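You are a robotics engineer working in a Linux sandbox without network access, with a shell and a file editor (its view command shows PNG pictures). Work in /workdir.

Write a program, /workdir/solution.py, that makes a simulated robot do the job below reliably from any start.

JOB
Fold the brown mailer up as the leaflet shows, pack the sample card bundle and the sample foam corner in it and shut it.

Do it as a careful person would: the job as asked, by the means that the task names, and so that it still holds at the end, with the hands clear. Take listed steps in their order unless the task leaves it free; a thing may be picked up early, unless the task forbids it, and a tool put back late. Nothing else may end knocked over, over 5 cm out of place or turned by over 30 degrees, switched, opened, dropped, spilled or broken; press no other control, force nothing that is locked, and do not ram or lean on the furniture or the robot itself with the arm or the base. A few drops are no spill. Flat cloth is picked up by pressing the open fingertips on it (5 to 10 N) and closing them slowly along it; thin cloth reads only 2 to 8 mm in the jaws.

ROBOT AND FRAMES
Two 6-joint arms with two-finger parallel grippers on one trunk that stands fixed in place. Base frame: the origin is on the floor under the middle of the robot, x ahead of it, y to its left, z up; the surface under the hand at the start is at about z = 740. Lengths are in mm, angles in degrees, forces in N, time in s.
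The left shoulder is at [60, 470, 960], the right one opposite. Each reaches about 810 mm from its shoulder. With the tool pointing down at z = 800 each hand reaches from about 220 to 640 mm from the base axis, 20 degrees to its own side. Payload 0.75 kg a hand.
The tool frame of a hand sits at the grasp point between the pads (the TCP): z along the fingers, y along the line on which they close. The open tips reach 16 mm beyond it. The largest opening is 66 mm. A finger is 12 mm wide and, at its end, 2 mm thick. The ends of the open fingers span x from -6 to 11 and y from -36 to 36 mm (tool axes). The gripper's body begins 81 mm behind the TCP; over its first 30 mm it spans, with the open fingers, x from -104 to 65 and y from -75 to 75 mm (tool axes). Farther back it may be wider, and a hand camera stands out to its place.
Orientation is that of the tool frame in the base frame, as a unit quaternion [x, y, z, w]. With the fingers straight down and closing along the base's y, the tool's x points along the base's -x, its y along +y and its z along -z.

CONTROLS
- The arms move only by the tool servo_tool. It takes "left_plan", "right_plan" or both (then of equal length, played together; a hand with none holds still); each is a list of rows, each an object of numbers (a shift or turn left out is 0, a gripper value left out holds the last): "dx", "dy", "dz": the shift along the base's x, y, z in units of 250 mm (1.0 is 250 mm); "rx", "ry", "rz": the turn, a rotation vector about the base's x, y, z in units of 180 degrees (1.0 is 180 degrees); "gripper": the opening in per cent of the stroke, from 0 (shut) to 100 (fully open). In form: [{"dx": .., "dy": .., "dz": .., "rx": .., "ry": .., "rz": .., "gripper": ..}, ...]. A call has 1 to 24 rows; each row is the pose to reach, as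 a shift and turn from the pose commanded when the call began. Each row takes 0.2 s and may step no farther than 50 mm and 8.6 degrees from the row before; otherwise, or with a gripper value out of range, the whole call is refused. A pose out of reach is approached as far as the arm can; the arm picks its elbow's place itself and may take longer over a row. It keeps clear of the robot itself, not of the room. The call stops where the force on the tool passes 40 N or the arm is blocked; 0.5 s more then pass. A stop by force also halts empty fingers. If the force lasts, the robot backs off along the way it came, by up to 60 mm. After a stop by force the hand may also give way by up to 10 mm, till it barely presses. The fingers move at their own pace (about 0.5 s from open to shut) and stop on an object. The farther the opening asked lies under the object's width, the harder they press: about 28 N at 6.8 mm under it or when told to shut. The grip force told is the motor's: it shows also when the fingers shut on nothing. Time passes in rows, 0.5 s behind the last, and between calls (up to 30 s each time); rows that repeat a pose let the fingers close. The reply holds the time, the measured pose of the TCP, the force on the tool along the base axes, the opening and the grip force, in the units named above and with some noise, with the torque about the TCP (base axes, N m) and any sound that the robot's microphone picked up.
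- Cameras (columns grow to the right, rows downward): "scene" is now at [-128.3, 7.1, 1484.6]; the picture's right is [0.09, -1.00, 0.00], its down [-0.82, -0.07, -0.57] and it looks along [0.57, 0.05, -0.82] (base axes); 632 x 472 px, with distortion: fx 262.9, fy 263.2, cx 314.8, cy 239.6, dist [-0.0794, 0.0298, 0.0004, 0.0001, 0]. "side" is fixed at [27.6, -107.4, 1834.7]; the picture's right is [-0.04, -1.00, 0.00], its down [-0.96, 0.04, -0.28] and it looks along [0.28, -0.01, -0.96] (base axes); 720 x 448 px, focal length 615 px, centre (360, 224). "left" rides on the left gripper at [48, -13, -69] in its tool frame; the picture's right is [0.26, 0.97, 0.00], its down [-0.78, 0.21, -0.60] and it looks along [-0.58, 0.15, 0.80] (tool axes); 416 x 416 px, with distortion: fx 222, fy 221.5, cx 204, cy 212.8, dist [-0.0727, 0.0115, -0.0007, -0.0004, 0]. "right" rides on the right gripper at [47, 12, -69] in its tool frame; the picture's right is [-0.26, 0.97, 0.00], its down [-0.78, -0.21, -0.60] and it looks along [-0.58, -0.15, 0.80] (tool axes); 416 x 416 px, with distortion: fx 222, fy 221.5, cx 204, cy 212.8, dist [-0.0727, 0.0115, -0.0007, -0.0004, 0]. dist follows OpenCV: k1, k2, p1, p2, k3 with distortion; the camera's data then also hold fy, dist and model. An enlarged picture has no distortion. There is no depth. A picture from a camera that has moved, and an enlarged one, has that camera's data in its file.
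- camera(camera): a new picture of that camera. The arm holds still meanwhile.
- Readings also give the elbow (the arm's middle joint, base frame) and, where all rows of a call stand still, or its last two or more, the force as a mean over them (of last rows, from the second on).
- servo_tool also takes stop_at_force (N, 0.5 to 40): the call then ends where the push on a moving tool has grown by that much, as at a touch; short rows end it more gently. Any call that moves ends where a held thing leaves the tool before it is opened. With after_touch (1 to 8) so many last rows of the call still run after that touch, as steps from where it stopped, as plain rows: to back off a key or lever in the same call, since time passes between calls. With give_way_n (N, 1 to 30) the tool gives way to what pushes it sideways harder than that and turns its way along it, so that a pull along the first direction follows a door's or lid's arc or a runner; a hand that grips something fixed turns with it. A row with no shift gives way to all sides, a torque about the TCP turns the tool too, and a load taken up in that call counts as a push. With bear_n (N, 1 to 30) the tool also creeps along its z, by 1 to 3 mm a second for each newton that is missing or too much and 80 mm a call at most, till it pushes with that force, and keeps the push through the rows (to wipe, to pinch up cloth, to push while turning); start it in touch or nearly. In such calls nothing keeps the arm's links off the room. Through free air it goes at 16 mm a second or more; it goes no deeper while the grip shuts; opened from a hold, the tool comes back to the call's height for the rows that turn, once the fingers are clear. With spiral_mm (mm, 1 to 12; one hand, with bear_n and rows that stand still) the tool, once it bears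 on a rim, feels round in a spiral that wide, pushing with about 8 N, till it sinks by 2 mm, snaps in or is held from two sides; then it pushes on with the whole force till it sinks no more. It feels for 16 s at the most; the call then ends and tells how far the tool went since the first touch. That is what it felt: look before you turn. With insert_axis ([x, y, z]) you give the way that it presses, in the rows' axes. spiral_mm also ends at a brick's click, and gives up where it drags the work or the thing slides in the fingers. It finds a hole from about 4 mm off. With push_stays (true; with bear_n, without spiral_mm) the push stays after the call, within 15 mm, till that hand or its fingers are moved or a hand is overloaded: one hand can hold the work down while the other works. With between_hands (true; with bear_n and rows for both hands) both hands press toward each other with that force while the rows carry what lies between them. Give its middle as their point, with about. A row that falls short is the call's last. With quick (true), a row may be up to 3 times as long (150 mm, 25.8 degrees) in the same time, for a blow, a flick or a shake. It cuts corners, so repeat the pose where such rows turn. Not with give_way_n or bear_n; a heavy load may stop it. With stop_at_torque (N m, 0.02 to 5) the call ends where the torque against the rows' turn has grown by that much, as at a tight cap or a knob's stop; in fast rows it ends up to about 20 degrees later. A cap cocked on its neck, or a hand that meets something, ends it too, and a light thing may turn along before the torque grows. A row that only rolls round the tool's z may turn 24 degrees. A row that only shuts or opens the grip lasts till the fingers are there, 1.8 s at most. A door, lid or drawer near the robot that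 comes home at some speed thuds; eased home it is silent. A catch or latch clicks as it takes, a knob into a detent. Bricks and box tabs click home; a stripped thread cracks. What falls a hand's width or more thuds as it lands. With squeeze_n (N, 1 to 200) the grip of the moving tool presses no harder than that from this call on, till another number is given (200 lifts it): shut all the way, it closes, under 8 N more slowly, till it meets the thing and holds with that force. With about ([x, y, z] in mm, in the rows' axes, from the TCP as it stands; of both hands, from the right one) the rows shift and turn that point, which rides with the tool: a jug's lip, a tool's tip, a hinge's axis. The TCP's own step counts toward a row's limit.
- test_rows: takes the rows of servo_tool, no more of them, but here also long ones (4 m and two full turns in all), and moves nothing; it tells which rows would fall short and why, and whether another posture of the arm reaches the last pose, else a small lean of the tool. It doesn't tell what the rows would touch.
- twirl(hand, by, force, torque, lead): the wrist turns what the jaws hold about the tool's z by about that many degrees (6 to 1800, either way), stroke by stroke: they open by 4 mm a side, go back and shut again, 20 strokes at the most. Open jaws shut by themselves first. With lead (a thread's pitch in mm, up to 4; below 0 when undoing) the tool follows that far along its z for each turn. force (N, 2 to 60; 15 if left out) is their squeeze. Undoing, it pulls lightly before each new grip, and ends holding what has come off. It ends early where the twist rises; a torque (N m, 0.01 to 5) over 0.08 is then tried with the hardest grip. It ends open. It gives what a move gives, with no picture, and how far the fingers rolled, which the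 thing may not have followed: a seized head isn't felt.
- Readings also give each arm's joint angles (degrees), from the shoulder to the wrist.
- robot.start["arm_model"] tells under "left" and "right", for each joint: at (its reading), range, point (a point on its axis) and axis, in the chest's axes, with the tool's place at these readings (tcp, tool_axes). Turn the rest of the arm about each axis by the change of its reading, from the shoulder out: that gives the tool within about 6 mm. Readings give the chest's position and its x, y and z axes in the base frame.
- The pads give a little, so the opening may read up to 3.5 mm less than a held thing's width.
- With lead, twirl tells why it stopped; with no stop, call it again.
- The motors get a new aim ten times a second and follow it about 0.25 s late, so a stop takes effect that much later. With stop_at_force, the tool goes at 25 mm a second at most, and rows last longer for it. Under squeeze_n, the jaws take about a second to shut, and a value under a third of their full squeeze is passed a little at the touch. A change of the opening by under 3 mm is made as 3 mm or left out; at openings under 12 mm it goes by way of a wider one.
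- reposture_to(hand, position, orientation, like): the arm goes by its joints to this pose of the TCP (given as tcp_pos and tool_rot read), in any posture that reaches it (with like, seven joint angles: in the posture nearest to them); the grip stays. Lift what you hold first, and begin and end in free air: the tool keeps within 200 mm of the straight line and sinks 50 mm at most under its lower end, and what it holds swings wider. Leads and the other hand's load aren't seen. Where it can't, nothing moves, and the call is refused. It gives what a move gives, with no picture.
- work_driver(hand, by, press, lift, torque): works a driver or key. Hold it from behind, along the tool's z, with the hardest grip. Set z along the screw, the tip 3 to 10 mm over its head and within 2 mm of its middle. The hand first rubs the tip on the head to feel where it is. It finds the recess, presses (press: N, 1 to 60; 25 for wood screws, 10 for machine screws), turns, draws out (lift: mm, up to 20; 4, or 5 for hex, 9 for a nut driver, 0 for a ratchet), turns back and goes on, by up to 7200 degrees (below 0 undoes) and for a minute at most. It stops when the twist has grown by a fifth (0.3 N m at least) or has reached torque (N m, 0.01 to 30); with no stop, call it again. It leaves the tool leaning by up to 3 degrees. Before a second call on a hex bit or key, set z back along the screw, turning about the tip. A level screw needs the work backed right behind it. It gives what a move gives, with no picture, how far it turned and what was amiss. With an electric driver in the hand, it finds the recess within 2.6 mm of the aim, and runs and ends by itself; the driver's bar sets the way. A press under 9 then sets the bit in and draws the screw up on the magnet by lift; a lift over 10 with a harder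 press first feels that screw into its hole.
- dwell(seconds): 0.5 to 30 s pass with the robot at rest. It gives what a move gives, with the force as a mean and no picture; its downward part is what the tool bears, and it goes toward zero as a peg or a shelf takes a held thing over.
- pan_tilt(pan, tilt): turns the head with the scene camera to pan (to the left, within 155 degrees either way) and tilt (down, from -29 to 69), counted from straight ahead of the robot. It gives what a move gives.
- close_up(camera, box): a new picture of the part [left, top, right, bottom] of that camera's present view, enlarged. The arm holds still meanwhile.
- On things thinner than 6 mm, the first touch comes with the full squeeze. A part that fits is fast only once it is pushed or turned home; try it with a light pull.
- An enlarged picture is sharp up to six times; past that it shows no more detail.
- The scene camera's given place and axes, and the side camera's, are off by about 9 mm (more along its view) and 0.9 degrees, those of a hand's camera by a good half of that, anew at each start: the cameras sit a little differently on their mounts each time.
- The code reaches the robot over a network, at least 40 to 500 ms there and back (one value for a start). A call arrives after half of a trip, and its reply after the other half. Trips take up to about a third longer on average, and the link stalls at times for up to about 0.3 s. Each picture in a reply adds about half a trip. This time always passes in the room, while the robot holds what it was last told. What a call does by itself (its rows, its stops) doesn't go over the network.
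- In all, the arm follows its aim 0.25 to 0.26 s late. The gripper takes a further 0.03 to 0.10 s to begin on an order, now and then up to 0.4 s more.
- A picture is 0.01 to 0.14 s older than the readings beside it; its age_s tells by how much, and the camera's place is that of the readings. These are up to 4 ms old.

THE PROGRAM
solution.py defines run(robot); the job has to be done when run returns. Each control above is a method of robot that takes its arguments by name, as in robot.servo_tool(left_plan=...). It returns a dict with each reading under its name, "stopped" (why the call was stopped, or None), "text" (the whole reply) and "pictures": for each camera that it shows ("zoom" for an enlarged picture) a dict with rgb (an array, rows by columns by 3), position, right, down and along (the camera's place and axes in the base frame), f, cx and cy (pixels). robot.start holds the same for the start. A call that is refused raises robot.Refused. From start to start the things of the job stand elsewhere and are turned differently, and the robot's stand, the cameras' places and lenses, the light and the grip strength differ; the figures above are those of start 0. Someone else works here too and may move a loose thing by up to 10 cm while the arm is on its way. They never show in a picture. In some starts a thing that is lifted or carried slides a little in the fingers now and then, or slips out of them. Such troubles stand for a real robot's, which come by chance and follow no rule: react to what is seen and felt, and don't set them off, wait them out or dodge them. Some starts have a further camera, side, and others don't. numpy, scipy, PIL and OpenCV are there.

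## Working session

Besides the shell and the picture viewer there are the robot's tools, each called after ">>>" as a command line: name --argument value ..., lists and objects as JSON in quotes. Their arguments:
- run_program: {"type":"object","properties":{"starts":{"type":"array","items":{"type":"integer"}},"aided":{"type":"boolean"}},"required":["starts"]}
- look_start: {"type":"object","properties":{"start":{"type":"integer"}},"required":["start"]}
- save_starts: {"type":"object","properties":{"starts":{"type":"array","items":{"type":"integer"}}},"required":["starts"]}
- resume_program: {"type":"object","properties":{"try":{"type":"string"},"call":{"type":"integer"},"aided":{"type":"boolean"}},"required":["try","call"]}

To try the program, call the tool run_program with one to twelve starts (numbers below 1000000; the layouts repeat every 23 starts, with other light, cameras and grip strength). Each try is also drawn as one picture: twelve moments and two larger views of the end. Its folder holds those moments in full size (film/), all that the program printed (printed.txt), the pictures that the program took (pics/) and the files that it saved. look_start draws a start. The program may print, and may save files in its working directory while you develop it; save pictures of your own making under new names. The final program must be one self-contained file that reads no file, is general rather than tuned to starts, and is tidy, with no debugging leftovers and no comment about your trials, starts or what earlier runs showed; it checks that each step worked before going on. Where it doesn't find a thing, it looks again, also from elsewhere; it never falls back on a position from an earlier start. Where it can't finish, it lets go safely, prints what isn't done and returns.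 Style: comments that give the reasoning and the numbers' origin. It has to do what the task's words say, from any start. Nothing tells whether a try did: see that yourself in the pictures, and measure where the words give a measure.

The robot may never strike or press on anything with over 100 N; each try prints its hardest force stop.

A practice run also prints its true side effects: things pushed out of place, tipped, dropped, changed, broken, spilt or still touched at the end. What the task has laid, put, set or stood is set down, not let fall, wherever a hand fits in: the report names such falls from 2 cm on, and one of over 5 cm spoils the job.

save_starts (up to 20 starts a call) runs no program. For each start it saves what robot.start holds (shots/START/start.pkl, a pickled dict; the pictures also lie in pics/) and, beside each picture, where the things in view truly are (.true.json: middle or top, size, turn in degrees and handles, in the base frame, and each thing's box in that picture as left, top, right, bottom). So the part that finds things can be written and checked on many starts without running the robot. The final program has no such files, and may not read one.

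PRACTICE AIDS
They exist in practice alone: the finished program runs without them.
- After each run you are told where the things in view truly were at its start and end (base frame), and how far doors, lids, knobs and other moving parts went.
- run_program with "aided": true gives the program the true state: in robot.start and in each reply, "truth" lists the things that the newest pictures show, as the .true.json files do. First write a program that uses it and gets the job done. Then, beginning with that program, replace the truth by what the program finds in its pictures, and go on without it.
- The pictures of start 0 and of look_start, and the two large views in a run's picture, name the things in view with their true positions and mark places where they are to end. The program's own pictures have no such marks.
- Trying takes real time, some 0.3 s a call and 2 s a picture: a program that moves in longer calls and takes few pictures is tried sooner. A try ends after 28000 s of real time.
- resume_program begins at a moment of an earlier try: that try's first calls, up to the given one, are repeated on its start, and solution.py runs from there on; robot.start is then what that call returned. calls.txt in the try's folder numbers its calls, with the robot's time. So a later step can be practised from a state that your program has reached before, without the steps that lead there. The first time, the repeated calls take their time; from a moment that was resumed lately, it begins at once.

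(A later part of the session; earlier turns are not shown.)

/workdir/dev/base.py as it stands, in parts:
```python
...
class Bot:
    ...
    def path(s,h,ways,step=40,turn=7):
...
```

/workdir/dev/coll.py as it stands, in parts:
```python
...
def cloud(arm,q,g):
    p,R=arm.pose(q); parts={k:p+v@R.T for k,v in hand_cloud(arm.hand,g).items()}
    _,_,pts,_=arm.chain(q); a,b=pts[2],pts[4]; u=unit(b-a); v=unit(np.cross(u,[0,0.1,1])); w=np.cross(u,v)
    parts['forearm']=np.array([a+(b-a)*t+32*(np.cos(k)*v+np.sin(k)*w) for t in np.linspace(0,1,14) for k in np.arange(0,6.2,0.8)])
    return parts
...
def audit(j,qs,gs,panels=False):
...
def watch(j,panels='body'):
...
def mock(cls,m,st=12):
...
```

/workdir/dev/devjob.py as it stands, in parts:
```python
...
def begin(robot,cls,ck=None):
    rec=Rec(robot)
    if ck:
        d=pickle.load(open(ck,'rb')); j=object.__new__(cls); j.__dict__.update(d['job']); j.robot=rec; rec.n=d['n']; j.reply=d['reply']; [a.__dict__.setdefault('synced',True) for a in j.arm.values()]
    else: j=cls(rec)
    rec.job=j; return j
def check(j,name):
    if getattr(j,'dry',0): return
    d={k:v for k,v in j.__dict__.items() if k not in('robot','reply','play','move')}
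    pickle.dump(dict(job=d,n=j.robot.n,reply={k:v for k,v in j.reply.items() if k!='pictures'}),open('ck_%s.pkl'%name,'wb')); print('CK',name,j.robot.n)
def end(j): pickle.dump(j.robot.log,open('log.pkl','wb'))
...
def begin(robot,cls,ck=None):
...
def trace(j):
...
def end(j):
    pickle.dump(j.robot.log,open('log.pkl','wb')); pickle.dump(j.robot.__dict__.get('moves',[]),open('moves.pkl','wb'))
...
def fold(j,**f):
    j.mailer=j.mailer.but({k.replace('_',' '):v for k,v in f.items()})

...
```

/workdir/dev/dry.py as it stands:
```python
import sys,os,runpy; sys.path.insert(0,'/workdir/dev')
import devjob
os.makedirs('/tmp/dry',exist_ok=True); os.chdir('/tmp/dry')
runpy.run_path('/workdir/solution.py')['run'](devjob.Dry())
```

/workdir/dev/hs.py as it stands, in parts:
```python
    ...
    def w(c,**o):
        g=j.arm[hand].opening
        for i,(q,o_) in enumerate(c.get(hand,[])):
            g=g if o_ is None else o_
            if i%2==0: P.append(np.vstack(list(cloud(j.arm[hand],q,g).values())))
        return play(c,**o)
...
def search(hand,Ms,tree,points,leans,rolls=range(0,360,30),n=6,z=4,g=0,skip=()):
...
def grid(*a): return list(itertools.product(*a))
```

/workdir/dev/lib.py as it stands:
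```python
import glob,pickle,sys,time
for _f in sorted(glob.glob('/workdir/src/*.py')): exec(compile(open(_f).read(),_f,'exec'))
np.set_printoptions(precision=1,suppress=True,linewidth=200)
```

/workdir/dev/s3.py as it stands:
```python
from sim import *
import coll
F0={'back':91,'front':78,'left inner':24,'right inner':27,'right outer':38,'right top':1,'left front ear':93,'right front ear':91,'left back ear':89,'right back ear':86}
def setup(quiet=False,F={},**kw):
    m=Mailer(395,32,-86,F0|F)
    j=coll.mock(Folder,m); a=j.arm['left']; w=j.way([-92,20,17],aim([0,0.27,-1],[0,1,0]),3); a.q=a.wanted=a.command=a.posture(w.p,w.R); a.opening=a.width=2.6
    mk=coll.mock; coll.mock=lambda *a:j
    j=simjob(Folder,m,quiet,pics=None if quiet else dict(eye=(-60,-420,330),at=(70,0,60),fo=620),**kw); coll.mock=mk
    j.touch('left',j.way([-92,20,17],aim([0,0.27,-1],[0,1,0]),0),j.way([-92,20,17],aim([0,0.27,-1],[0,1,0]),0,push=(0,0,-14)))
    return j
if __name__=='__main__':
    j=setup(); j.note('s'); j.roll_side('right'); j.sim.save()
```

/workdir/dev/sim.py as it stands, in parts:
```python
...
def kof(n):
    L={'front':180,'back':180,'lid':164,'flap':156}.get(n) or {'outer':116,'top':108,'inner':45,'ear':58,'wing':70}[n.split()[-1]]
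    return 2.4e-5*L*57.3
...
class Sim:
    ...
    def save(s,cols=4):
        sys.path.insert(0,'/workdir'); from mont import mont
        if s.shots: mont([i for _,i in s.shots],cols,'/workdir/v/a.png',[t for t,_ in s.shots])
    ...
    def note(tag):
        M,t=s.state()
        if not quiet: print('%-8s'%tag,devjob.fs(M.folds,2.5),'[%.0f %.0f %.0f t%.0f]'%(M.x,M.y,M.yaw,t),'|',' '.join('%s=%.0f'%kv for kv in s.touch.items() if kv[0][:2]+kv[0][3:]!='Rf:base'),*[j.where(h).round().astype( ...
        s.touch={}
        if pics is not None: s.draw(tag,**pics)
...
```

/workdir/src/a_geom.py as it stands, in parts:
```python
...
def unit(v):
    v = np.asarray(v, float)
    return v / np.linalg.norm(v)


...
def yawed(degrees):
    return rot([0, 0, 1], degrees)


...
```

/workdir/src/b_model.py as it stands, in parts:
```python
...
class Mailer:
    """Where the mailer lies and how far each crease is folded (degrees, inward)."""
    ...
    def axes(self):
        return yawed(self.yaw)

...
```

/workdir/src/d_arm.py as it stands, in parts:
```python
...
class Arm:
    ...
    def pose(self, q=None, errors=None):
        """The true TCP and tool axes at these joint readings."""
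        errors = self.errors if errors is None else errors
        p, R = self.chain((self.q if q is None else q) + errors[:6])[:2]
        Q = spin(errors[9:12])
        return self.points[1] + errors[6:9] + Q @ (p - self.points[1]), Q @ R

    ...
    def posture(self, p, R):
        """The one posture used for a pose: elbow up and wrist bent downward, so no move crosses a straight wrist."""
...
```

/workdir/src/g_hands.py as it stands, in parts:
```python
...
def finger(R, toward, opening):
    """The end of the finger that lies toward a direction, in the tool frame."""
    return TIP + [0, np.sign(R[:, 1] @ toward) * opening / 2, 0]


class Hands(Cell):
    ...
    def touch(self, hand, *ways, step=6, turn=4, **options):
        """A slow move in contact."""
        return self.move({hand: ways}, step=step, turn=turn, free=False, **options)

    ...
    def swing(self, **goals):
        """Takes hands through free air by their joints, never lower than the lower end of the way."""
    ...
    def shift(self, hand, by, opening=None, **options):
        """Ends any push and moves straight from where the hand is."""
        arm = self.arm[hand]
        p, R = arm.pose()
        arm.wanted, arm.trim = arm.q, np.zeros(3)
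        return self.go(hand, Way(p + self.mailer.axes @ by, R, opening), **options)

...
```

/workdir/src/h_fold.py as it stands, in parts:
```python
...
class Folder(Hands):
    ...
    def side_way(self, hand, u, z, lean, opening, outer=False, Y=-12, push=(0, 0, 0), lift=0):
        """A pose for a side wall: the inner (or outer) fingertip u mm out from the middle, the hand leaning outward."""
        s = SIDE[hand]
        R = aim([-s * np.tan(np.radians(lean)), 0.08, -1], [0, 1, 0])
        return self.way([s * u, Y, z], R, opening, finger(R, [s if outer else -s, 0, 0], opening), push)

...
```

```bash
cd /workdir; sed -i "s/'outer':116,'top':108,'inner':45/'outer':116,'top':float(__import__('os').environ.get('KT',200)),'inner':float(__import__('os').environ.get('KI',75))/" dev/sim.py; python3 dev/s3.py | cut -c1-120; cat > dev/s4.py <<'E'
from s3 import *
def roll_side(self,hand,Y=-28,dU=0):
    s=SIDE[hand]
    def at(u,z,lean,push=(0,0)):
        f=unit([s*np.tan(np.radians(lean)),0.43,-1]); d=np.array([s*9.5,46,24]); R=aim(f,np.cross(d,f)*np.sign(np.cross(d,f)[0]*-s))
        return self.way([s*(u+dU),Y,z],R,53,finger(R,-d,53),(s*push[0],0,-push[1]))
    self.swing(**{hand:at(205,150,0)})
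    self.go(hand,at(205,66,0))
    for part in (((160,68,0),(110,82,0)),((90,84,3),(72,80,8)),((60,70,14),(60,60,18)),((66,52,22),),((78,50,23,(3,0)),),((79,42,23,(3,10)),),((79,42,23,(3,25)),)):
        self.touch(hand,*[at(*p) for p in part],step=5,turn=3); self.note('r%d'%part[-1][0])
if __name__=='__main__':
    j=setup(); roll_side(j,'right'); j.sim.save()
E
python3 dev/s4.py | sed 's/L[a-z+-]*:[a-z]*=[0-9]* //g'
```

```text
s        back=91 front=78 lbe=88 lfe=93 li=24 lid=-10 rbe=87 rfe=91 ri=27 ro=37 [399 33 -84 t0] | Lf-:lbe=8 Lf+:lbe=11 L
roll 107 back=90 front=77 lbe=86 lfe=89 li=24 lw=-4 lid=-9 rbe=88 rfe=91 ri=60 ro=56 rt=10 [400 35 -82 t0] | Lf+:lfe=5 L
roll 74  back=90 front=77 lbe=86 lfe=89 li=24 lw=-4 lid=-9 rbe=89 rfe=91 ri=75 ro=73 rt=13 [400 36 -82 t0] | Lcam:lw=1 L
roll 60  back=90 front=77 lbe=86 lfe=89 li=24 lw=-4 lid=-9 rbe=89 rfe=90 ri=97 ro=82 rt=16 [400 36 -82 t0] | Lcam:lw=1 L
roll 66  back=90 front=78 lbe=86 lfe=89 li=24 lw=-4 lid=-8 rbe=89 rfe=88 ri=115 ro=86 rt=19 [400 36 -82 t0] | Lcam:lw=1 
roll 80  back=90 front=78 lbe=86 lfe=88 li=24 lw=-4 lid=-8 rbe=90 rfe=90 ri=137 ro=90 rt=23 [400 36 -82 t0] | rfe:ro=5 r
roll 85  back=90 front=78 lbe=86 lfe=88 li=24 lw=-4 lid=-8 rbe=90 rfe=90 ri=137 ro=91 rt=37 [400 36 -82 t0] | Lf+:base=2
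   ! touch:26 r lim=6(j5);
r110     back=90 front=77 lbe=85 lfe=89 li=24 lw=-4 lid=-9 rbe=88 rfe=91 ri=50 ro=70 rt=7 [401 35 -82 t0] | rbe:ro=1 Rf-:ri=3 [-97  16   7] [117  -4  94]
   ! touch:26 r lim=4(j5);
r72      back=90 front=76 lbe=85 lfe=89 li=24 lw=-4 lid=-9 rbe=90 rfe=91 ri=54 ro=91 rt=13 [402 37 -81 t0] | rbe:ro=2 Rf-:ri=4 [-99  16   6] [81 -3 92]
   ! touch:26 r lim=2(j5); arms=3(rail/cam);
r60      back=90 front=77 lbe=85 lfe=89 li=24 lw=-4 lid=-9 rbe=90 rfe=91 ri=85 ro=91 rt=19 [402 37 -82 t0] | rbe:ro=3 Rf-:ri=5 [-99  16   6] [68 -1 78]
   ! touch:26 arms=1(rail/cam); r lim=2(j5);
r66      back=90 front=77 lbe=85 lfe=89 li=24 lw=-4 lid=-9 rbe=89 rfe=91 ri=100 ro=89 rt=19 [402 37 -82 t0] | rbe:ro=0 Rf-:ri=5 [-99  15   5] [70 -1 73]
   ! touch:26 arms=2(rail/cam); r lim=1(j5);
r78      back=90 front=77 lbe=85 lfe=88 li=24 lw=-4 lid=-9 rbe=89 rfe=87 ri=103 ro=82 rt=18 [401 37 -81 t0] | rbe:ro=0 Rf-:ri=10 rfe:ri=9 rfe:ro=4 [-99  15   5] [79  0 74]
   ! touch:26 arms=4(rail/cam); r lim=1(j5);
r79      back=90 front=78 lbe=85 lfe=88 li=24 lw=-5 lid=-9 rbe=89 rfe=89 ri=134 ro=90 rt=25 [401 36 -81 t0] | rfe:ro=4 rfe:ri=32 rbe:ro=0 Rf-:ri=18 Rf+:ri=5 [-98  14   5] [80 -2 59]
r79      back=90 front=79 lbe=85 lfe=87 li=24 lw=-5 lid=-8 rbe=89 rfe=89 ri=125 ro=89 rt=33 [401 36 -81 t0] | rfe:ro=4 rfe:ri=9 rbe:ro=0 Rf-:ri=7 Rf+:ri=25 [-98  14   4]
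```

```bash
cd /workdir; cat dev/hs.py; cat > dev/h2.py <<'E'
from coll import *
import itertools
m=Mailer(395,20,-90,{'back':91,'front':85,'left inner':24,'right inner':120,'right outer':90,'right top':60,'left front ear':93,'right front ear':91,'left back ear':89,'right back ear':90})
j=mock(Folder,m); res=[]
def q_of(h,w): return j.arm[h].posture(w.p,w.R)
def margin(qs,gs,h):
    o=audit(j,qs,gs,True); o={k:v for k,v in o.items() if (k[0]==h[0] or k=='arms') and not (' f' in k and 'right' in k)}
    k=min(o,key=lambda k:o[k][0]-o[k][2]); return o[k][0]-o[k][2],k
rest=j.arm['left'].q
for Yr,fw in ((-8,0.08),(-15,0.4),(0,0.6),(15,0.45),(20,0.25)):
    R=aim([0,fw,-1],[0,1,0]); qr=q_of('right',j.way([90,Yr,33],R,10))
    if qr is None: continue
    print(Yr,fw,margin({'left':rest,'right':qr},{'left':0,'right':10},'right'))
    for Y,lx,ly,roll in itertools.product((-44,-34,30,42),(0.5,0.8,1.1),(0,0.25,0.5,0.8),range(0,360,30)):
        R=aim([lx,ly,-1],yawed(roll)@[1,0,0]); ql=q_of('left',j.way([87,Y,70],R,0))
        if ql is None: continue
        res.append((*margin({'left':ql,'right':qr},{'left':0,'right':10},'left'),Yr,fw,Y,lx,ly,roll))
for r in sorted(res,reverse=True)[:14]: print('%.0f'%r[0],r[1:])
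E
time python3 dev/h2.py
```

```text
from coll import *
import itertools
def sweep(M,fn,hand):
    j=mock(Folder,M); j.note=lambda *a:0; j.wait=lambda *a:0; j.reply=dict(j.reply); P=[]; play=j.play
    def w(c,**o):
        g=j.arm[hand].opening
        for i,(q,o_) in enumerate(c.get(hand,[])):
            g=g if o_ is None else o_
            if i%2==0: P.append(np.vstack(list(cloud(j.arm[hand],q,g).values())))
        return play(c,**o)
    j.play=w; fn(j); return cKDTree(np.vstack(P))
def pcloud(M,skip=()):
    out=[]
    for n,(R,t) in M.placed().items():
        if n=='base' or n in skip: continue
        o=PANELS[n]['outline']; G=np.stack(np.meshgrid(np.arange(o[:,0].min(),o[:,0].max()+1,3.),np.arange(o[:,1].min(),o[:,1].max()+1,3.)),-1).reshape(-1,2)
        G=G[[cv2.pointPolygonTest(o.astype(np.float32),tuple(map(float,g)),False)>=0 for g in G]]
        W=np.c_[G,np.full(len(G),1.5)]@R.T+t; out.append(W[W[:,2]>6])
    return cKDTree(np.vstack(out))
def search(hand,Ms,tree,points,leans,rolls=range(0,360,30),n=6,z=4,g=0,skip=()):
    M=Ms[0]; j=mock(Folder,M); T=[pcloud(m,skip) for m in Ms]; a=j.arm[hand]; res=[]
    parts=hand_cloud(hand,g); H=np.vstack(list(parts.values())); body=np.vstack([v for k,v in parts.items() if k[0]!='f'])
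    for p,l,r in itertools.product(points,leans,rolls):
        R=aim([-l[0],-l[1],-1],[np.cos(np.radians(r)),np.sin(np.radians(r)),0]); w=j.way([*p,z][:3],R,g); C=w.p+H@w.R.T
        dp=min(t.query(C,distance_upper_bound=40)[0].min() for t in T)-1.5; dt=(w.p+body@w.R.T)[:,2].min()-3
        if dp<3 or dt<6: continue
        da=min(tree.query(C,distance_upper_bound=60)[0].min(),60) if tree else 60
        if da<10: continue
        q=a.posture(w.p,w.R)
        if q is None: continue
        lim=np.degrees(np.minimum(q-a.limits[:,0],a.limits[:,1]-q)).min(); q5=np.degrees(q[4]); dk=boxdist(C,[-400,-605,-100],[185,605,93]).min()
        res.append((min(min(dp,40),dt-3,da/1.7,q5-6,lim,dk-3,168.7-np.degrees(q[2])-12),p,l,r,'panel %.0f table %.0f arm %.0f q5 %.0f lim %.0f deck %.0f'%(min(dp,40),dt,da,q5,lim,dk)))
    res.sort(key=lambda x:-x[0])
    for x in res[:n]: print('%.0f'%x[0],*x[1:])
    if not res: print('none')
def grid(*a): return list(itertools.product(*a))
-8 0.08 (np.float64(-3.9695949649534414), 'r cam:right wing')
-15 0.4 (np.float64(4.026780789521517), 'r f-:front')
0 0.6 (np.float64(5.346903166103553), 'r f-:front')
15 0.45 (np.float64(4.115352835946567), 'r cam:right wing')
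20 0.25 (np.float64(-7.026514568046838), 'r cam:right wing')
-7 ('l rail:flap', 0, 0.6, 30, 1.1, 0, 330)
-7 ('l rail:flap', -15, 0.4, 30, 1.1, 0, 330)
-7 ('l f-:lid', 0, 0.6, 42, 0.8, 0, 30)
-7 ('l f-:lid', 0, 0.6, 42, 1.1, 0, 330)
-7 ('l f-:lid', -15, 0.4, 42, 1.1, 0, 330)
-7 ('l rail:flap', 0, 0.6, 42, 0.8, 0, 210)
-7 ('l cam:lid', 0, 0.6, 42, 1.1, 0, 150)
-7 ('l cam:lid', -15, 0.4, 42, 1.1, 0, 150)
-7 ('l f+:lid', 0, 0.6, 42, 1.1, 0, 60)
-7 ('l f+:lid', -15, 0.4, 42, 1.1, 0, 60)
-7 ('l f-:lid', 0, 0.6, 42, 1.1, 0, 30)
-7 ('l f+:lid', 0, 0.6, 42, 1.1, 0, 210)
-8 ('arms', 0, 0.6, 42, 1.1, 0.25, 330)
-8 ('arms', 0, 0.6, 30, 1.1, 0, 60)
real	0m52.611s
user	0m51.943s
sys	0m0.065s
```

```bash
cd /workdir; cat > dev/h2.py <<'E'
from hs import *
m=Mailer(395,20,-90,{'back':91,'front':85,'left inner':24,'right inner':120,'right outer':90,'right top':60,'left front ear':93,'right front ear':91,'left back ear':89,'right back ear':90})
j=mock(Folder,m); a=j.arm['right']
P=[]
for u,z,g,lean in ((85,33,10,0),(83,33,20,0),(83,78,20,0),(88,78,0,10),(88,66,0,10)):
    w=j.side_way('right',u,z,lean,g); P.append(np.vstack(list(cloud(a,a.posture(w.p,w.R),g).values())))
search('left',[m],cKDTree(np.vstack(P)),[(78,-20),(78,-5),(78,10)],grid((-0.6,-0.8,-1,-1.3),(0,-0.2,-0.4)),rolls=range(0,360,20),n=10,skip=('right inner','right outer','right top','right front ear','right back ear'))
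E
time python3 dev/h2.py
```

```text
none
real	0m2.163s
user	0m2.254s
sys	0m0.051s
```

```bash
cd /workdir; sed -i 's/if dp<3 or dt<6: continue/if dp<-1 or dt<0: continue/; s/if da<10: continue/if da<2: continue/' dev/hs.py; sed -i 's/\[(78,-20),(78,-5),(78,10)\]/[(76,-30),(76,-10),(76,15),(76,35)]/; s/(0,-0.2,-0.4))/(0.2,0,-0.2,-0.4))/' dev/h2.py; python3 dev/h2.py
```

```text
0 (76, -30) (-1, 0) 0 panel 0 table 4 arm 2 q5 28 lim 20 deck 103
-0 (76, 15) (-1, 0) 340 panel -0 table 5 arm 2 q5 32 lim 15 deck 146
-0 (76, -30) (-1, 0) 240 panel -0 table 13 arm 2 q5 28 lim 20 deck 108
-0 (76, -10) (-1, -0.4) 120 panel -0 table 9 arm 2 q5 11 lim 22 deck 53
-0 (76, -30) (-1, 0.2) 300 panel -0 table 12 arm 2 q5 39 lim 16 deck 130
-0 (76, -10) (-1, 0) 240 panel -0 table 13 arm 2 q5 30 lim 18 deck 128
-0 (76, -10) (-1, 0.2) 180 panel -0 table 10 arm 2 q5 41 lim 14 deck 135
-0 (76, 35) (-1, 0) 300 panel -0 table 12 arm 3 q5 35 lim 13 deck 182
-0 (76, -30) (-1, -0.2) 320 panel -0 table 11 arm 3 q5 18 lim 22 deck 98
-0 (76, -10) (-1, -0.2) 340 panel -0 table 11 arm 2 q5 19 lim 20 deck 106
```

```bash
cd /workdir; cat > dev/h2.py <<'E'
from coll import *
import itertools
F={'back':91,'front':88,'left inner':24,'right inner':100,'right outer':90,'right top':80,'left front ear':93,'right front ear':91,'left back ear':89,'right back ear':90}
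j=mock(Folder,Mailer(395,20,-90,F)); print(np.degrees(j.arm['right'].limits).T)
for x,y,yaw in ((395,20,-90),(395,-60,-90),(395,-130,-90),(395,-60,-105)):
  j.mailer=Mailer(x,y,yaw,F)
  w=j.way([-92,20,17],aim([0,0.27,-1],[0,1,0])); ql=j.arm['left'].posture(w.p,w.R)
  for cam,fy,lean in itertools.product((-1,1),(0.3,0.5,0.8),(20,)):
    f=unit([np.tan(np.radians(lean)),fy,-1]); dy=min(58,(26-3.5)/fy); d=np.array([9.5,dy,3.5+fy*dy]); c=np.cross(d,f); R=aim(f,c*np.sign(c[0]*cam)); g=np.linalg.norm(d)
    w=j.way([88.5,35,66],R,g,finger(R,d,g)); q=j.arm['right'].posture(w.p,w.R)
    if q is None or ql is None: print(x,y,yaw,cam,fy,None,ql is None); continue
    o=audit(j,{'left':ql,'right':q},{'left':3,'right':g},True)
    print(x,y,yaw,cam,fy,np.degrees(q[3:]).round(),' '.join('%s=%.0f%s'%(k,v[0],v[1]) for k,v in o.items() if v[0]<v[2]+8 and k[0]!='l' and not(' f' in k and 'right' in k)))
E
python3 dev/h2.py
```

```text
[[-175. -104.    2. -175. -105. -175.]
 [ 175.   70.  178.  175.  126.  175.]]
395 20 -90 -1 0.3 [-24.  79. 168.] arms=4rail/cam r lim=7j5 r f-:front=11 r f+:lid=3 r rail:lid=-1 r rail:flap=0 r rail:right wing=8
395 20 -90 -1 0.5 None False
395 20 -90 -1 0.8 [ -47.   65. -162.] arms=5rail/cam r lim=13j5 r f-:front=3
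395 20 -90 1 0.3 [-24.  80. -12.] arms=2rail/d405 r f-:lid=3 r f+:front=11 r rail:lid=-1 r rail:flap=-1 r rail:right wing=8
395 20 -90 1 0.5 [-33.  72.  -1.] arms=2wrist/d405 r f-:lid=13 r f+:front=8 r rail:lid=7 r rail:flap=9
395 20 -90 1 0.8 [-46.  66.  17.] arms=2rail/d405 r f+:front=3
395 -60 -90 -1 0.3 [-27.  66. 170.] arms=4rail/cam r lim=5j5 r f-:front=11 r f+:lid=3 r rail:lid=-1 r rail:flap=0 r rail:right wing=8
395 -60 -90 -1 0.5 None False
395 -60 -90 -1 0.8 [ -53.   55. -155.] arms=5rail/cam r f-:front=3
395 -60 -90 1 0.3 [-27.  67. -10.] arms=2rail/d405 r f-:lid=3 r f+:front=11 r rail:lid=-1 r rail:flap=-1 r rail:right wing=8
395 -60 -90 1 0.5 [-37.  60.   3.] arms=2wrist/d405 r f-:lid=13 r f+:front=8 r rail:lid=7 r rail:flap=9
395 -60 -90 1 0.8 [-53.  56.  24.] arms=2rail/d405 r f+:front=3
395 -130 -90 -1 0.3 [-30.  57. 169.] arms=4rail/cam r lim=6j5 r f-:front=11 r f+:lid=3 r rail:lid=-1 r rail:flap=0 r rail:right wing=8
395 -130 -90 -1 0.5 [ -42.   51. -174.] arms=5rail/cam r lim=1j5 r f-:front=8 r f+:lid=13 r rail:lid=8 r rail:flap=9
395 -130 -90 -1 0.8 [ -61.   48. -149.] arms=5rail/cam r f-:front=3
395 -130 -90 1 0.3 [-30.  58. -11.] arms=2rail/d405 r f-:lid=3 r f+:front=11 r rail:lid=-1 r rail:flap=-1 r rail:right wing=8
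395 -130 -90 1 0.5 [-42.  52.   6.] arms=2wrist/d405 r f-:lid=13 r f+:front=8 r rail:lid=7 r rail:flap=9
395 -130 -90 1 0.8 [-60.  48.  30.] arms=2rail/d405 r f+:front=3
395 -60 -105 -1 0.3 None False
395 -60 -105 -1 0.5 [ -32.   69. -166.] arms=5rail/cam r lim=9j5 r f-:front=8 r f+:lid=13 r rail:lid=8 r rail:flap=9
395 -60 -105 -1 0.8 [ -45.   67. -149.] arms=5rail/cam r f-:front=3
395 -60 -105 1 0.3 [-22.  74.   2.] arms=2rail/d405 r f-:lid=3 r f+:front=11 r rail:lid=-1 r rail:flap=-1 r rail:right wing=8
395 -60 -105 1 0.5 [-32.  70.  14.] arms=2wrist/d405 r f-:lid=13 r f+:front=8 r rail:lid=7 r rail:flap=9
395 -60 -105 1 0.8 [-44.  68.  31.] arms=2rail/d405 r f+:front=3
```

```bash
cd /workdir; cat > solution.py <<'E'
import sys; sys.path.insert(0,'/workdir/dev')
from devjob import *
from coll import *
def run(robot):
    j=begin(robot,Folder,'/workdir/runs/057_start12/ck_rolled.pkl')
    try:
        trace(j); h='right'
        def W(u,z,lean,g,F=0,O=0): return j.side_way(h,u,z,lean,g,push=(O,0,-F),Y=-8)
        def N(t): j.note(t+' g%.0f'%j.reply['right_grip_force'])
        j.touch(h,W(86,48,0,14),W(87,48,0,0),W(87,48,0,0),squeeze_n=12); N('squeeze')
        j.touch(h,W(87,44,0,0,18)); N('down')
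        j.touch(h,W(87,36,0,0,26),step=3); N('down')
        j.touch(h,W(87,24,0,0,28),step=3); N('down')
        j.touch(h,W(84,40,0,14),W(84,48,0,20),squeeze_n=200); N('open')
        j.touch(h,W(85,48,0,24,0,8)); N('out')
        j.touch(h,W(85,42,0,24,10,10)); N('out down')
        j.touch(h,W(85,34,0,24,20,14)); N('out down')
        j.touch(h,W(85,22,0,24,24,18)); N('out down')
        j.touch(h,W(85,14,0,24,0,0),W(87,12,0,0),W(87,12,0,0)); N('low squeeze')
    except Failed as e: print('FAILED',e)
    finally: end(j)
E
python3 dev/dry.py
```

```text
(no output)
```

>>> resume_program --try "057_start12" --call 305 --aided true

```text
start 12: the program ran to its end; ended at 640 s after 20 calls; force stops 0; side effects: sample box left dust is still touched; sample box left back ear is still touched; sample box right side is still touched; sample box right inner is still touched; sample box left front ear is still touched; picture: runs/059_start12/film.png
truly, at the start (base frame, mm): brown mailer middle [387.0, 130.0, 741.0], turned -88.0 degrees; sample card bundle middle [391.0, 453.0, 748.0], turned 55.0 degrees; brown mailer inside top [391.0, 130.0, 743.0], turned -88.0 degrees; sample foam corner middle [531.0, -172.0, 748.0], turned 33.0 degrees; brown mailer right wall top middle [391.0, -30.0, 741.0], turned to 0.0 degrees (shut 90.0, open 0.0); brown mailer right inner wall middle [392.0, -64.0, 741.0], turned to 0.0 degrees (shut 90.0, open 0.0); brown mailer right outer wall middle [391.0, 5.0, 741.0], turned to -0.0 degrees (shut 90.0, open 0.0); brown mailer right front ear middle [304.0, 13.0, 741.0], turned to -0.0 degrees (shut 90.0, open 0.0); brown mailer right back ear middle [477.0, 18.0, 741.0], turned to 0.0 degrees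 (shut 90.0, open 0.0); brown mailer front wall middle [300.0, 128.0, 741.0], turned to 0.0 degrees (shut 90.0, open 0.0); brown mailer back wall middle [475.0, 132.0, 741.0], turned to -0.0 degrees (shut 90.0, open 0.0); brown mailer left wall top middle [383.0, 290.0, 741.0], turned to 0.0 degrees (shut 90.0, open 0.0); brown mailer left outer wall middle [384.0, 255.0, 741.0], turned to -0.0 degrees (shut 90.0, open 0.0); brown mailer left inner wall middle [382.0, 324.0, 741.0], turned to 0.0 degrees (shut 90.0, open 0.0); brown mailer left front ear middle [298.0, 243.0, 741.0], turned to -0.0 degrees (shut 90.0, open 0.0); brown mailer right lid wing middle [565.0, 30.0, 741.0], turned to 0.0 degrees (shut 90.0, open 0.0)
truly, at the end (base frame, mm): brown mailer middle [397.0, 27.0, 741.0], turned -80.0 degrees; sample card bundle middle [391.0, 453.0, 748.0], turned 55.0 degrees; brown mailer inside top [401.0, 28.0, 743.0], turned -80.0 degrees; sample foam corner middle [531.0, -172.0, 748.0], turned 33.0 degrees; brown mailer left back ear middle [412.0, 124.0, 771.0], turned to 83.9 degrees (shut 90.0, open 0.0); brown mailer right front ear middle [377.0, -68.0, 775.0], turned to 89.9 degrees (shut 90.0, open 0.0); brown mailer right outer wall middle [413.0, -65.0, 773.0], turned to 90.4 degrees (shut 90.0, open 0.0); brown mailer right inner wall middle [412.0, -59.0, 777.0], turned to 120.7 degrees (shut 90.0, open 0.0); brown mailer left outer wall middle [376.0, 150.0, 742.0], turned to 0.4 degrees (shut 90.0, open 0.0); brown mailer right wall top middle [412.0, -61.0, 806.0], turned to 58.8 degrees (shut 90.0, open 0.0); brown mailer left front ear middle [347.0, 109.0, 775.0], turned to 92.2 degrees (shut 90.0, open 0.0); brown mailer left wall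 top middle [370.0, 185.0, 742.0], turned to 0.2 degrees (shut 90.0, open 0.0); brown mailer front wall middle [337.0, 17.0, 772.0], turned to 81.6 degrees (shut 90.0, open 0.0); brown mailer left inner wall middle [365.0, 216.0, 755.0], turned to 24.0 degrees (shut 90.0, open 0.0); brown mailer left lid wing middle [437.0, 141.0, 860.0], turned to -2.4 degrees (shut 90.0, open 0.0); brown mailer back wall middle [452.0, 37.0, 773.0], turned to 91.4 degrees (shut 90.0, open 0.0)
truly, parts that move: brown mailer right wall top turns from 90 (shut) to 0 (open) degrees: 0 at the start, 0 to 60.9 on the way, 58.8 at the end; brown mailer right inner wall turns from 90 (shut) to 0 (open) degrees: 0 at the start, 0 to 123.8 on the way, 120.7 at the end; brown mailer right outer wall turns from 90 (shut) to 0 (open) degrees: -0 at the start, -0 to 90.5 on the way, 90.4 at the end; brown mailer right front ear turns from 90 (shut) to 0 (open) degrees: -0 at the start, -0 to 90 on the way, 89.9 at the end; brown mailer right back ear turns from 90 (shut) to 0 (open) degrees: 0 at the start, 0 to 0 on the way, 0 at the end; brown mailer front wall turns from 90 (shut) to 0 (open) degrees: 0 at the start, 0 to 81.6 on the way, 81.6 at the end; brown mailer back wall turns from 90 (shut) to 0 (open) degrees: -0 at the start, -0 to 91.5 on the way, 91.4 at the end; brown mailer left wall top turns from 90 (shut) to 0 (open) degrees: 0 at the start, 0 to 0.2 on the way, 0.2 at the end
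  squeeze g10 l[-93,21,17] w2 F[-1,0,16] r[87,-10,46] w12 F[5,-3,0] | back=92 lbe=89 lfe=93 li=24 lw=-2 rfe=90 ri=124 ro=90 rt=48 [392,33,-85,1]
  down g13 l[-93,21,17] w2 F[-1,-1,16] r[89,-12,30] w8 F[-2,3,12] | back=91 front=81 lbe=89 lfe=93 li=24 lw=-2 rfe=90 ri=121 ro=90 rt=58 [392,33,-85,0]
  down g14 l[-93,21,17] w2 F[1,0,15] r[89,-14,20] w9 F[-6,5,17] | back=91 front=81 lbe=89 lfe=93 li=24 lw=-2 rfe=90 ri=120 ro=90 rt=60 [392,33,-85,0]
  down g13 l[-93,21,17] w2 F[0,2,14] r[89,-16,8] w9 F[-4,2,20] | back=91 front=81 lbe=89 lfe=93 li=24 lw=-2 rfe=90 ri=119 ro=90 rt=61 [392,33,-85,0]
  open g1 l[-92,20,17] w2 F[0,0,14] r[88,-11,50] w20 F[-4,2,-2] | back=92 lbe=88 lfe=93 li=24 lw=-2 rfe=89 ri=109 ro=89 rt=46 [393,32,-84,0]
  out g4 l[-91,19,16] w2 F[1,0,15] r[101,-5,47] w25 F[-9,2,-3] | back=91 lbe=85 lfe=93 li=24 lw=-2 rfe=90 ri=124 ro=90 rt=49 [396,28,-82,0]
  out down g6 l[-91,19,16] w2 F[1,1,15] r[104,-7,32] w26 F[-12,1,7] | back=91 front=82 lbe=84 lfe=93 li=24 lw=-2 rfe=90 ri=122 ro=90 rt=58 [396,26,-81,0]
  out down g6 l[-86,16,16] w2 F[5,1,13] r[110,-13,10] w26 F[-14,3,8] | back=91 front=82 lbe=82 lfe=91 li=24 lw=-2 rfe=90 ri=120 ro=90 rt=60 [395,22,-81,0]
  out down g4 l[-84,14,16] w2 F[5,3,12] r[113,-15,4] w26 F[-13,-5,24] | back=91 front=82 lbe=81 lfe=89 li=24 lw=-2 rfe=90 ri=119 ro=90 rt=60 [394,19,-80,0]
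  low squeeze g33 l[-91,18,16] w2 F[-1,-1,17] r[97,-4,10] w9 F[10,-6,6] | back=91 front=82 lbe=84 lfe=92 li=24 lw=-2 rfe=90 ri=121 ro=90 rt=59 [397,27,-80,0]
```

```bash
cd /workdir; cat > solution.py <<'E'
import sys; sys.path.insert(0,'/workdir/dev')
from devjob import *
from coll import *
def run(robot):
    j=begin(robot,Folder,'/workdir/runs/057_start12/ck_rolled.pkl'); fold(j,right_outer=90,right_top=60,right_inner=120,left_back_ear=90,front=82)
    if getattr(j,'dry',0): watch(j)
    try:
        trace(j); h='right'
        def N(t): j.note(t+' g%.0f'%j.reply['right_grip_force'])
        j.touch(h,j.way([90,-8,33],aim([0,0.08,-1],[0,1,0]),12),j.way([90,-6,33],aim([0,0.62,-1],[0,1,0]),12),j.way([90,-6,33],aim([0,0.62,-1],[0,1,0]),7,push=(0,0,-4))); N('leant')
        j.shift('left',[0,0,0],30); j.shift('left',[0,-25,110]); N('released')
        R=aim([1.1,0.1,-1],yawed(330)@[1,0,0])
        j.swing(left=j.way([-30,10,150],R,0)); j.go('left',j.way([40,26,95],R),j.way([86,28,78],R),step=15); N('over'); check(j,'over')
        for F in (6,14,22,30): j.touch('left',j.way([86,28,68],R,push=(0,0,-F))); N('F%d'%F)
        j.shift('left',[-5,0,12]); N('off'); j.shift('right',[0,0,0],40); N('open')
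    except Failed as e: print('FAILED',e)
    finally: end(j)
E
python3 dev/dry.py
```

```text
   ! run:10 touch:26 r cam:lid=6; r cam:right wing=5;
   ! shift:51 go:22 l cam:lid=3; l cam:left wing=-1;
   ! shift:51 go:22 l cam:lid=4; l cam:left wing=-0;
   ! run:13 swing:44 l d405:flap=4;
   ! run:13 go:22 l rail:flap=-1; l d405:left wing=-1; l d405:flap=-1; l rail:lid=-1; l d405:lid=-1; l wrist:flap=-1; l wrist:lid=2; arms=11(rail/rail);
   ! run:14 touch:26 arms=12(rail/rail); l rail:lid=-1; l rail:flap=-1; l d405:lid=-1; l d405:flap=-0; l d405:left wing=-1; l wrist:lid=1; l wrist:flap=-1;
   ! run:14 touch:26 arms=13(f+/f-); l rail:lid=-1; l rail:flap=-1; l d405:lid=-1; l d405:flap=1; l d405:left wing=-1; l wrist:lid=1; l wrist:flap=-1;
   ! shift:51 go:22 arms=14(rail/rail); l rail:lid=-1; l rail:flap=-1; l d405:lid=-1; l d405:flap=-0; l d405:left wing=-1; l wrist:lid=2; l wrist:flap=-1;
   ! shift:51 go:22 arms=12(f+/f-);
```

```bash
cd /workdir; sed -i 's/aim(\[1.1,0.1,-1\],yawed(330)/aim([1.1,0.0,-1],yawed(150)/; s/\[86,28,/[86,32,/g' solution.py; python3 dev/dry.py
```

```text
   ! run:10 touch:26 r cam:lid=6; r cam:right wing=5;
   ! shift:51 go:22 l cam:lid=3; l cam:left wing=-1;
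   ! shift:51 go:22 l cam:lid=4; l cam:left wing=-0;
   ! run:13 swing:44 l rail:flap=3;
   ! run:13 go:22 l rail:flap=-1; l cam:left wing=-1; l cam:lid=-1; l wrist:flap=-1; l rail:lid=-1; l wrist:lid=-1; arms=14(rail/rail);
   ! run:14 touch:26 arms=14(rail/rail); l rail:lid=-1; l rail:flap=-1; l cam:lid=-1; l wrist:lid=1; l wrist:flap=1; l cam:back=5;
   ! run:14 touch:26 arms=15(rail/rail); l rail:lid=-1; l rail:flap=-1; l cam:back=5; l cam:lid=-1; l wrist:lid=1; l wrist:flap=1;
   ! shift:51 go:22 arms=15(rail/rail); l rail:lid=-1; l rail:flap=-1; l cam:lid=-1; l wrist:lid=1; l wrist:flap=1;
```

>>> resume_program --try "057_start12" --call 305 --aided true

```text
start 12: the program ran to its end; ended at 643 s after 20 calls; force stops 0; side effects: sample box right inner is still touched; picture: runs/060_start12/film.png
truly, at the start (base frame, mm): brown mailer middle [387.0, 130.0, 741.0], turned -88.0 degrees; sample card bundle middle [391.0, 453.0, 748.0], turned 55.0 degrees; brown mailer inside top [391.0, 130.0, 743.0], turned -88.0 degrees; sample foam corner middle [531.0, -172.0, 748.0], turned 33.0 degrees; brown mailer right wall top middle [391.0, -30.0, 741.0], turned to 0.0 degrees (shut 90.0, open 0.0); brown mailer right inner wall middle [392.0, -64.0, 741.0], turned to 0.0 degrees (shut 90.0, open 0.0); brown mailer right outer wall middle [391.0, 5.0, 741.0], turned to -0.0 degrees (shut 90.0, open 0.0); brown mailer right front ear middle [304.0, 13.0, 741.0], turned to -0.0 degrees (shut 90.0, open 0.0); brown mailer right back ear middle [477.0, 18.0, 741.0], turned to 0.0 degrees (shut 90.0, open 0.0); brown mailer front wall middle [300.0, 128.0, 741.0], turned to 0.0 degrees (shut 90.0, open 0.0); brown mailer back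 wall middle [475.0, 132.0, 741.0], turned to -0.0 degrees (shut 90.0, open 0.0); brown mailer left wall top middle [383.0, 290.0, 741.0], turned to 0.0 degrees (shut 90.0, open 0.0); brown mailer left outer wall middle [384.0, 255.0, 741.0], turned to -0.0 degrees (shut 90.0, open 0.0); brown mailer left inner wall middle [382.0, 324.0, 741.0], turned to 0.0 degrees (shut 90.0, open 0.0); brown mailer left front ear middle [298.0, 243.0, 741.0], turned to -0.0 degrees (shut 90.0, open 0.0); brown mailer right lid wing middle [565.0, 30.0, 741.0], turned to 0.0 degrees (shut 90.0, open 0.0)
truly, at the end (base frame, mm): brown mailer middle [404.0, 21.0, 741.0], turned -90.0 degrees; sample card bundle middle [391.0, 453.0, 748.0], turned 55.0 degrees; brown mailer inside top [408.0, 21.0, 743.0], turned -90.0 degrees; sample foam corner middle [531.0, -172.0, 748.0], turned 33.0 degrees; brown mailer right front ear middle [367.0, -69.0, 775.0], turned to 89.4 degrees (shut 90.0, open 0.0); brown mailer right inner wall middle [404.0, -51.0, 784.0], turned to 99.6 degrees (shut 90.0, open 0.0); brown mailer right outer wall middle [404.0, -73.0, 773.0], turned to 88.3 degrees (shut 90.0, open 0.0); brown mailer right wall top middle [404.0, -72.0, 807.0], turned to 46.1 degrees (shut 90.0, open 0.0); brown mailer right back ear middle [441.0, -70.0, 776.0], turned to 89.1 degrees (shut 90.0, open 0.0); brown mailer back wall middle [467.0, 20.0, 773.0], turned to 79.5 degrees (shut 90.0, open 0.0); brown mailer front wall middle [343.0, 22.0, 772.0], turned to 81.3 degrees (shut 90.0, open 0.0); brown mailer lid middle [502.0, 20.0, 850.0], turned to -21.7 degrees (shut 90.0, open 0.0); brown mailer right lid wing middle [502.0, -85.0, 850.0], turned to -1.4 degrees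 (shut 90.0, open 0.0); brown mailer left front ear middle [369.0, 110.0, 775.0], turned to 93.0 degrees (shut 90.0, open 0.0); brown mailer left back ear middle [443.0, 114.0, 776.0], turned to 81.8 degrees (shut 90.0, open 0.0); brown mailer tuck flap middle [506.0, 20.0, 909.0], turned to 94.1 degrees (shut 90.0, open 0.0)
truly, parts that move: brown mailer right wall top turns from 90 (shut) to 0 (open) degrees: 0 at the start, 0 to 60.6 on the way, 46.1 at the end; brown mailer right inner wall turns from 90 (shut) to 0 (open) degrees: 0 at the start, 0 to 123.7 on the way, 99.6 at the end; brown mailer right outer wall turns from 90 (shut) to 0 (open) degrees: -0 at the start, -0 to 90.5 on the way, 88.3 at the end; brown mailer right front ear turns from 90 (shut) to 0 (open) degrees: -0 at the start, -0 to 90 on the way, 89.4 at the end; brown mailer right back ear turns from 90 (shut) to 0 (open) degrees: 0 at the start, 0 to 89.1 on the way, 89.1 at the end; brown mailer front wall turns from 90 (shut) to 0 (open) degrees: 0 at the start, 0 to 81.4 on the way, 81.3 at the end; brown mailer back wall turns from 90 (shut) to 0 (open) degrees: -0 at the start, -0 to 91.5 on the way, 79.5 at the end; brown mailer left wall top turns from 90 (shut) to 0 (open) degrees: 0 at the start, 0 to 0.2 on the way, 0.2 at the end
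  leant g14 l[-93,21,17] w2 F[0,-1,17] r[89,-7,33] w9 F[-1,1,8] | back=91 front=81 lbe=89 lfe=93 li=24 lw=-2 rfe=90 ri=122 ro=90 rt=56 [392,33,-85,0]
  released g12 l[-91,-6,127] w30 F[1,0,0] r[89,-8,33] w8 F[0,1,8] | back=91 front=81 lbe=82 lfe=93 lid=-2 rfe=90 ri=120 ro=90 rt=60 [392,33,-85,0]
  over g16 l[88,30,79] w0 F[-3,-3,4] r[97,-5,30] w10 F[4,-1,11] | back=91 flap=121 front=81 lbe=82 lfe=93 lid=-42 rfe=90 ri=119 ro=90 rt=60 [409,25,-94,0]
CK over 313
  F6 g17 l[86,24,55] w0 F[1,0,2] r[95,-6,31] w10 F[2,-1,8] | back=91 flap=146 front=81 lbe=82 lfe=93 lid=-37 rfe=90 ri=119 ro=90 rt=60 [409,25,-94,0]
  F14 g16 l[77,19,35] w0 F[0,0,4] r[95,-5,31] w10 F[3,0,9] | back=91 flap=164 front=81 lbe=82 lfe=93 lid=-32 rfe=90 ri=119 ro=90 rt=60 [409,25,-94,0]
  F22 g16 l[74,17,26] w0 F[1,1,12] r[95,-5,31] w10 F[3,0,8] | back=91 flap=162 front=81 lbe=82 lfe=93 lid=-35 rfe=90 ri=119 ro=90 rt=60 [409,26,-93,0]
  F30 g16 l[73,18,25] w0 F[3,3,22] r[96,-4,31] w10 F[2,1,8] | back=91 flap=159 front=81 lbe=82 lfe=93 lid=-37 rfe=90 ri=119 ro=90 rt=60 [409,26,-93,0]
  off g15 l[72,18,43] w0 F[1,0,-1] r[93,-6,30] w9 F[1,2,7] | back=91 flap=138 front=81 lbe=82 lfe=93 lid=-44 rfe=90 ri=119 ro=90 rt=60 [405,28,-92,0]
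  open g0 l[71,19,43] w0 F[1,1,-2] r[90,-6,31] w40 F[0,-1,-2] | back=80 flap=94 front=81 lbe=82 lfe=93 lid=-22 rbe=89 rfe=89 ri=100 ro=88 rt=46 [404,21,-91,0]
```

```bash
cd /workdir; cat > solution.py <<'E'
import sys; sys.path.insert(0,'/workdir/dev')
from devjob import *
from coll import *
def run(robot):
    j=begin(robot,Folder,'/workdir/runs/060_start12/ck_over.pkl'); j.mailer=Mailer(413,25,-94,j.mailer.folds)
    try:
        trace(j); h='right'
        def N(t): j.note(t+' g%.0f'%j.reply['right_grip_force'])
        R=j.mailer.axes.T@j.arm['left'].pose()[1]; N('start')
        j.touch('left',j.way([90,34,78],R)); N('at')
        for F in (6,14,22,30): j.touch('left',j.way([90,34,68],R,push=(2,0,-F))); N('F%d'%F)
        j.shift('left',[-5,0,12]); N('off'); j.shift('right',[0,0,0],40); N('open')
    except Failed as e: print('FAILED',e)
    finally: end(j)
E
python3 dev/dry.py
```

```text
(no output)
```

>>> resume_program --try "060_start12" --call 313 --aided true

```text
start 12: the program ran to its end; ended at 646 s after 15 calls; force stops 0; side effects: sample box right inner is still touched; picture: runs/061_start12/film.png
truly, at the start (base frame, mm): brown mailer middle [387.0, 130.0, 741.0], turned -88.0 degrees; sample card bundle middle [391.0, 453.0, 748.0], turned 55.0 degrees; brown mailer inside top [391.0, 130.0, 743.0], turned -88.0 degrees; sample foam corner middle [531.0, -172.0, 748.0], turned 33.0 degrees; brown mailer right wall top middle [391.0, -30.0, 741.0], turned to 0.0 degrees (shut 90.0, open 0.0); brown mailer right inner wall middle [392.0, -64.0, 741.0], turned to 0.0 degrees (shut 90.0, open 0.0); brown mailer right outer wall middle [391.0, 5.0, 741.0], turned to -0.0 degrees (shut 90.0, open 0.0); brown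 mailer right front ear middle [304.0, 13.0, 741.0], turned to -0.0 degrees (shut 90.0, open 0.0); brown mailer right back ear middle [477.0, 18.0, 741.0], turned to 0.0 degrees (shut 90.0, open 0.0); brown mailer front wall middle [300.0, 128.0, 741.0], turned to 0.0 degrees (shut 90.0, open 0.0); brown mailer back wall middle [475.0, 132.0, 741.0], turned to -0.0 degrees (shut 90.0, open 0.0); brown mailer left wall top middle [383.0, 290.0, 741.0], turned to 0.0 degrees (shut 90.0, open 0.0); brown mailer left outer wall middle [384.0, 255.0, 741.0], turned to -0.0 degrees (shut 90.0, open 0.0); brown mailer left inner wall middle [382.0, 324.0, 741.0], turned to 0.0 degrees (shut 90.0, open 0.0); brown mailer left front ear middle [298.0, 243.0, 741.0], turned to -0.0 degrees (shut 90.0, open 0.0); brown mailer right lid wing middle [565.0, 30.0, 741.0], turned to 0.0 degrees (shut 90.0, open 0.0)
truly, at the end (base frame, mm): brown mailer middle [410.0, 20.0, 741.0], turned -93.0 degrees; sample card bundle middle [391.0, 453.0, 748.0], turned 55.0 degrees; brown mailer inside top [414.0, 20.0, 743.0], turned -93.0 degrees; sample foam corner middle [531.0, -172.0, 748.0], turned 33.0 degrees; brown mailer right front ear middle [369.0, -68.0, 775.0], turned to 89.4 degrees (shut 90.0, open 0.0); brown mailer right inner wall middle [407.0, -52.0, 784.0], turned to 96.6 degrees (shut 90.0, open 0.0); brown mailer right outer wall middle [406.0, -74.0, 773.0], turned to 88.5 degrees (shut 90.0, open 0.0); brown mailer right wall top middle [406.0, -72.0, 807.0], turned to 50.0 degrees (shut 90.0, open 0.0); brown mailer right back ear middle [444.0, -72.0, 776.0], turned to 89.1 degrees (shut 90.0, open 0.0); brown mailer right lid wing middle [507.0, -90.0, 848.0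], turned to -1.4 degrees (shut 90.0, open 0.0); brown mailer front wall middle [348.0, 23.0, 772.0], turned to 80.2 degrees (shut 90.0, open 0.0); brown mailer lid middle [511.0, 15.0, 848.0], turned to -24.3 degrees (shut 90.0, open 0.0); brown mailer back wall middle [473.0, 17.0, 773.0], turned to 78.2 degrees (shut 90.0, open 0.0); brown mailer tuck flap middle [525.0, 15.0, 913.0], turned to 76.9 degrees (shut 90.0, open 0.0); brown mailer left front ear middle [377.0, 110.0, 775.0], turned to 93.0 degrees (shut 90.0, open 0.0); brown mailer left back ear middle [452.0, 112.0, 776.0], turned to 81.8 degrees (shut 90.0, open 0.0)
truly, parts that move: brown mailer right wall top turns from 90 (shut) to 0 (open) degrees: 0 at the start, 0 to 67.6 on the way, 50 at the end; brown mailer right inner wall turns from 90 (shut) to 0 (open) degrees: 0 at the start, 0 to 123.7 on the way, 96.6 at the end; brown mailer right outer wall turns from 90 (shut) to 0 (open) degrees: -0 at the start, -0 to 90.5 on the way, 88.5 at the end; brown mailer right front ear turns from 90 (shut) to 0 (open) degrees: -0 at the start, -0 to 90 on the way, 89.4 at the end; brown mailer right back ear turns from 90 (shut) to 0 (open) degrees: 0 at the start, 0 to 89.7 on the way, 89.1 at the end; brown mailer front wall turns from 90 (shut) to 0 (open) degrees: 0 at the start, 0 to 82.3 on the way, 80.2 at the end; brown mailer back wall turns from 90 (shut) to 0 (open) degrees: -0 at the start, -0 to 91.5 on the way, 78.2 at the end; brown mailer left wall top turns from 90 (shut) to 0 (open) degrees: 0 at the start, 0 to 0.2 on the way, 0.2 at the end
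  start g16 l[79,24,79] w0 F[-3,-3,4] r[92,-9,30] w10 F[4,-1,11] | back=91 flap=121 front=81 lbe=82 lfe=93 lid=-42 rfe=90 ri=119 ro=90 rt=60 [409,25,-94,0]
  at g17 l[88,37,79] w0 F[-4,-3,3] r[92,-9,31] w10 F[3,-1,10] | back=91 flap=119 front=81 lbe=82 lfe=93 lid=-47 rfe=90 ri=119 ro=90 rt=60 [409,25,-94,0]
  F6 g16 l[90,35,72] w0 F[-8,-3,16] r[92,-9,31] w10 F[5,-1,10] | back=91 flap=128 front=82 lbe=82 lfe=93 lid=-47 rfe=90 ri=119 ro=90 rt=61 [409,25,-94,0]
  F14 g17 l[90,34,71] w0 F[-5,-2,21] r[92,-9,31] w10 F[4,0,9] | back=90 flap=128 front=82 lbe=82 lfe=93 lid=-45 rfe=90 ri=118 ro=90 rt=62 [410,25,-94,1]
  F22 g17 l[90,34,71] w0 F[-6,-3,33] r[92,-9,30] w10 F[2,1,7] | back=82 flap=129 front=82 lbe=82 lfe=93 lid=-32 rbe=90 rfe=90 ri=115 ro=90 rt=65 [410,25,-94,0]
  F30 g17 l[89,35,71] w0 F[-4,-1,38] r[92,-9,30] w10 F[3,0,6] | back=82 flap=129 front=82 lbe=82 lfe=93 lid=-32 rbe=90 rfe=90 ri=113 ro=90 rt=67 [410,25,-94,0]
  off g16 l[87,37,88] w0 F[0,1,0] r[92,-9,30] w10 F[4,-1,10] | back=82 flap=109 front=82 lbe=82 lfe=93 lid=-32 rfe=90 ri=112 ro=90 rt=68 [409,25,-94,0]
  open g0 l[87,38,88] w0 F[1,0,-1] r[87,-9,33] w40 F[0,0,-1] | back=78 flap=77 front=80 lbe=82 lfe=93 lid=-24 rbe=89 rfe=89 ri=97 ro=88 rt=50 [410,20,-93,0]
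```

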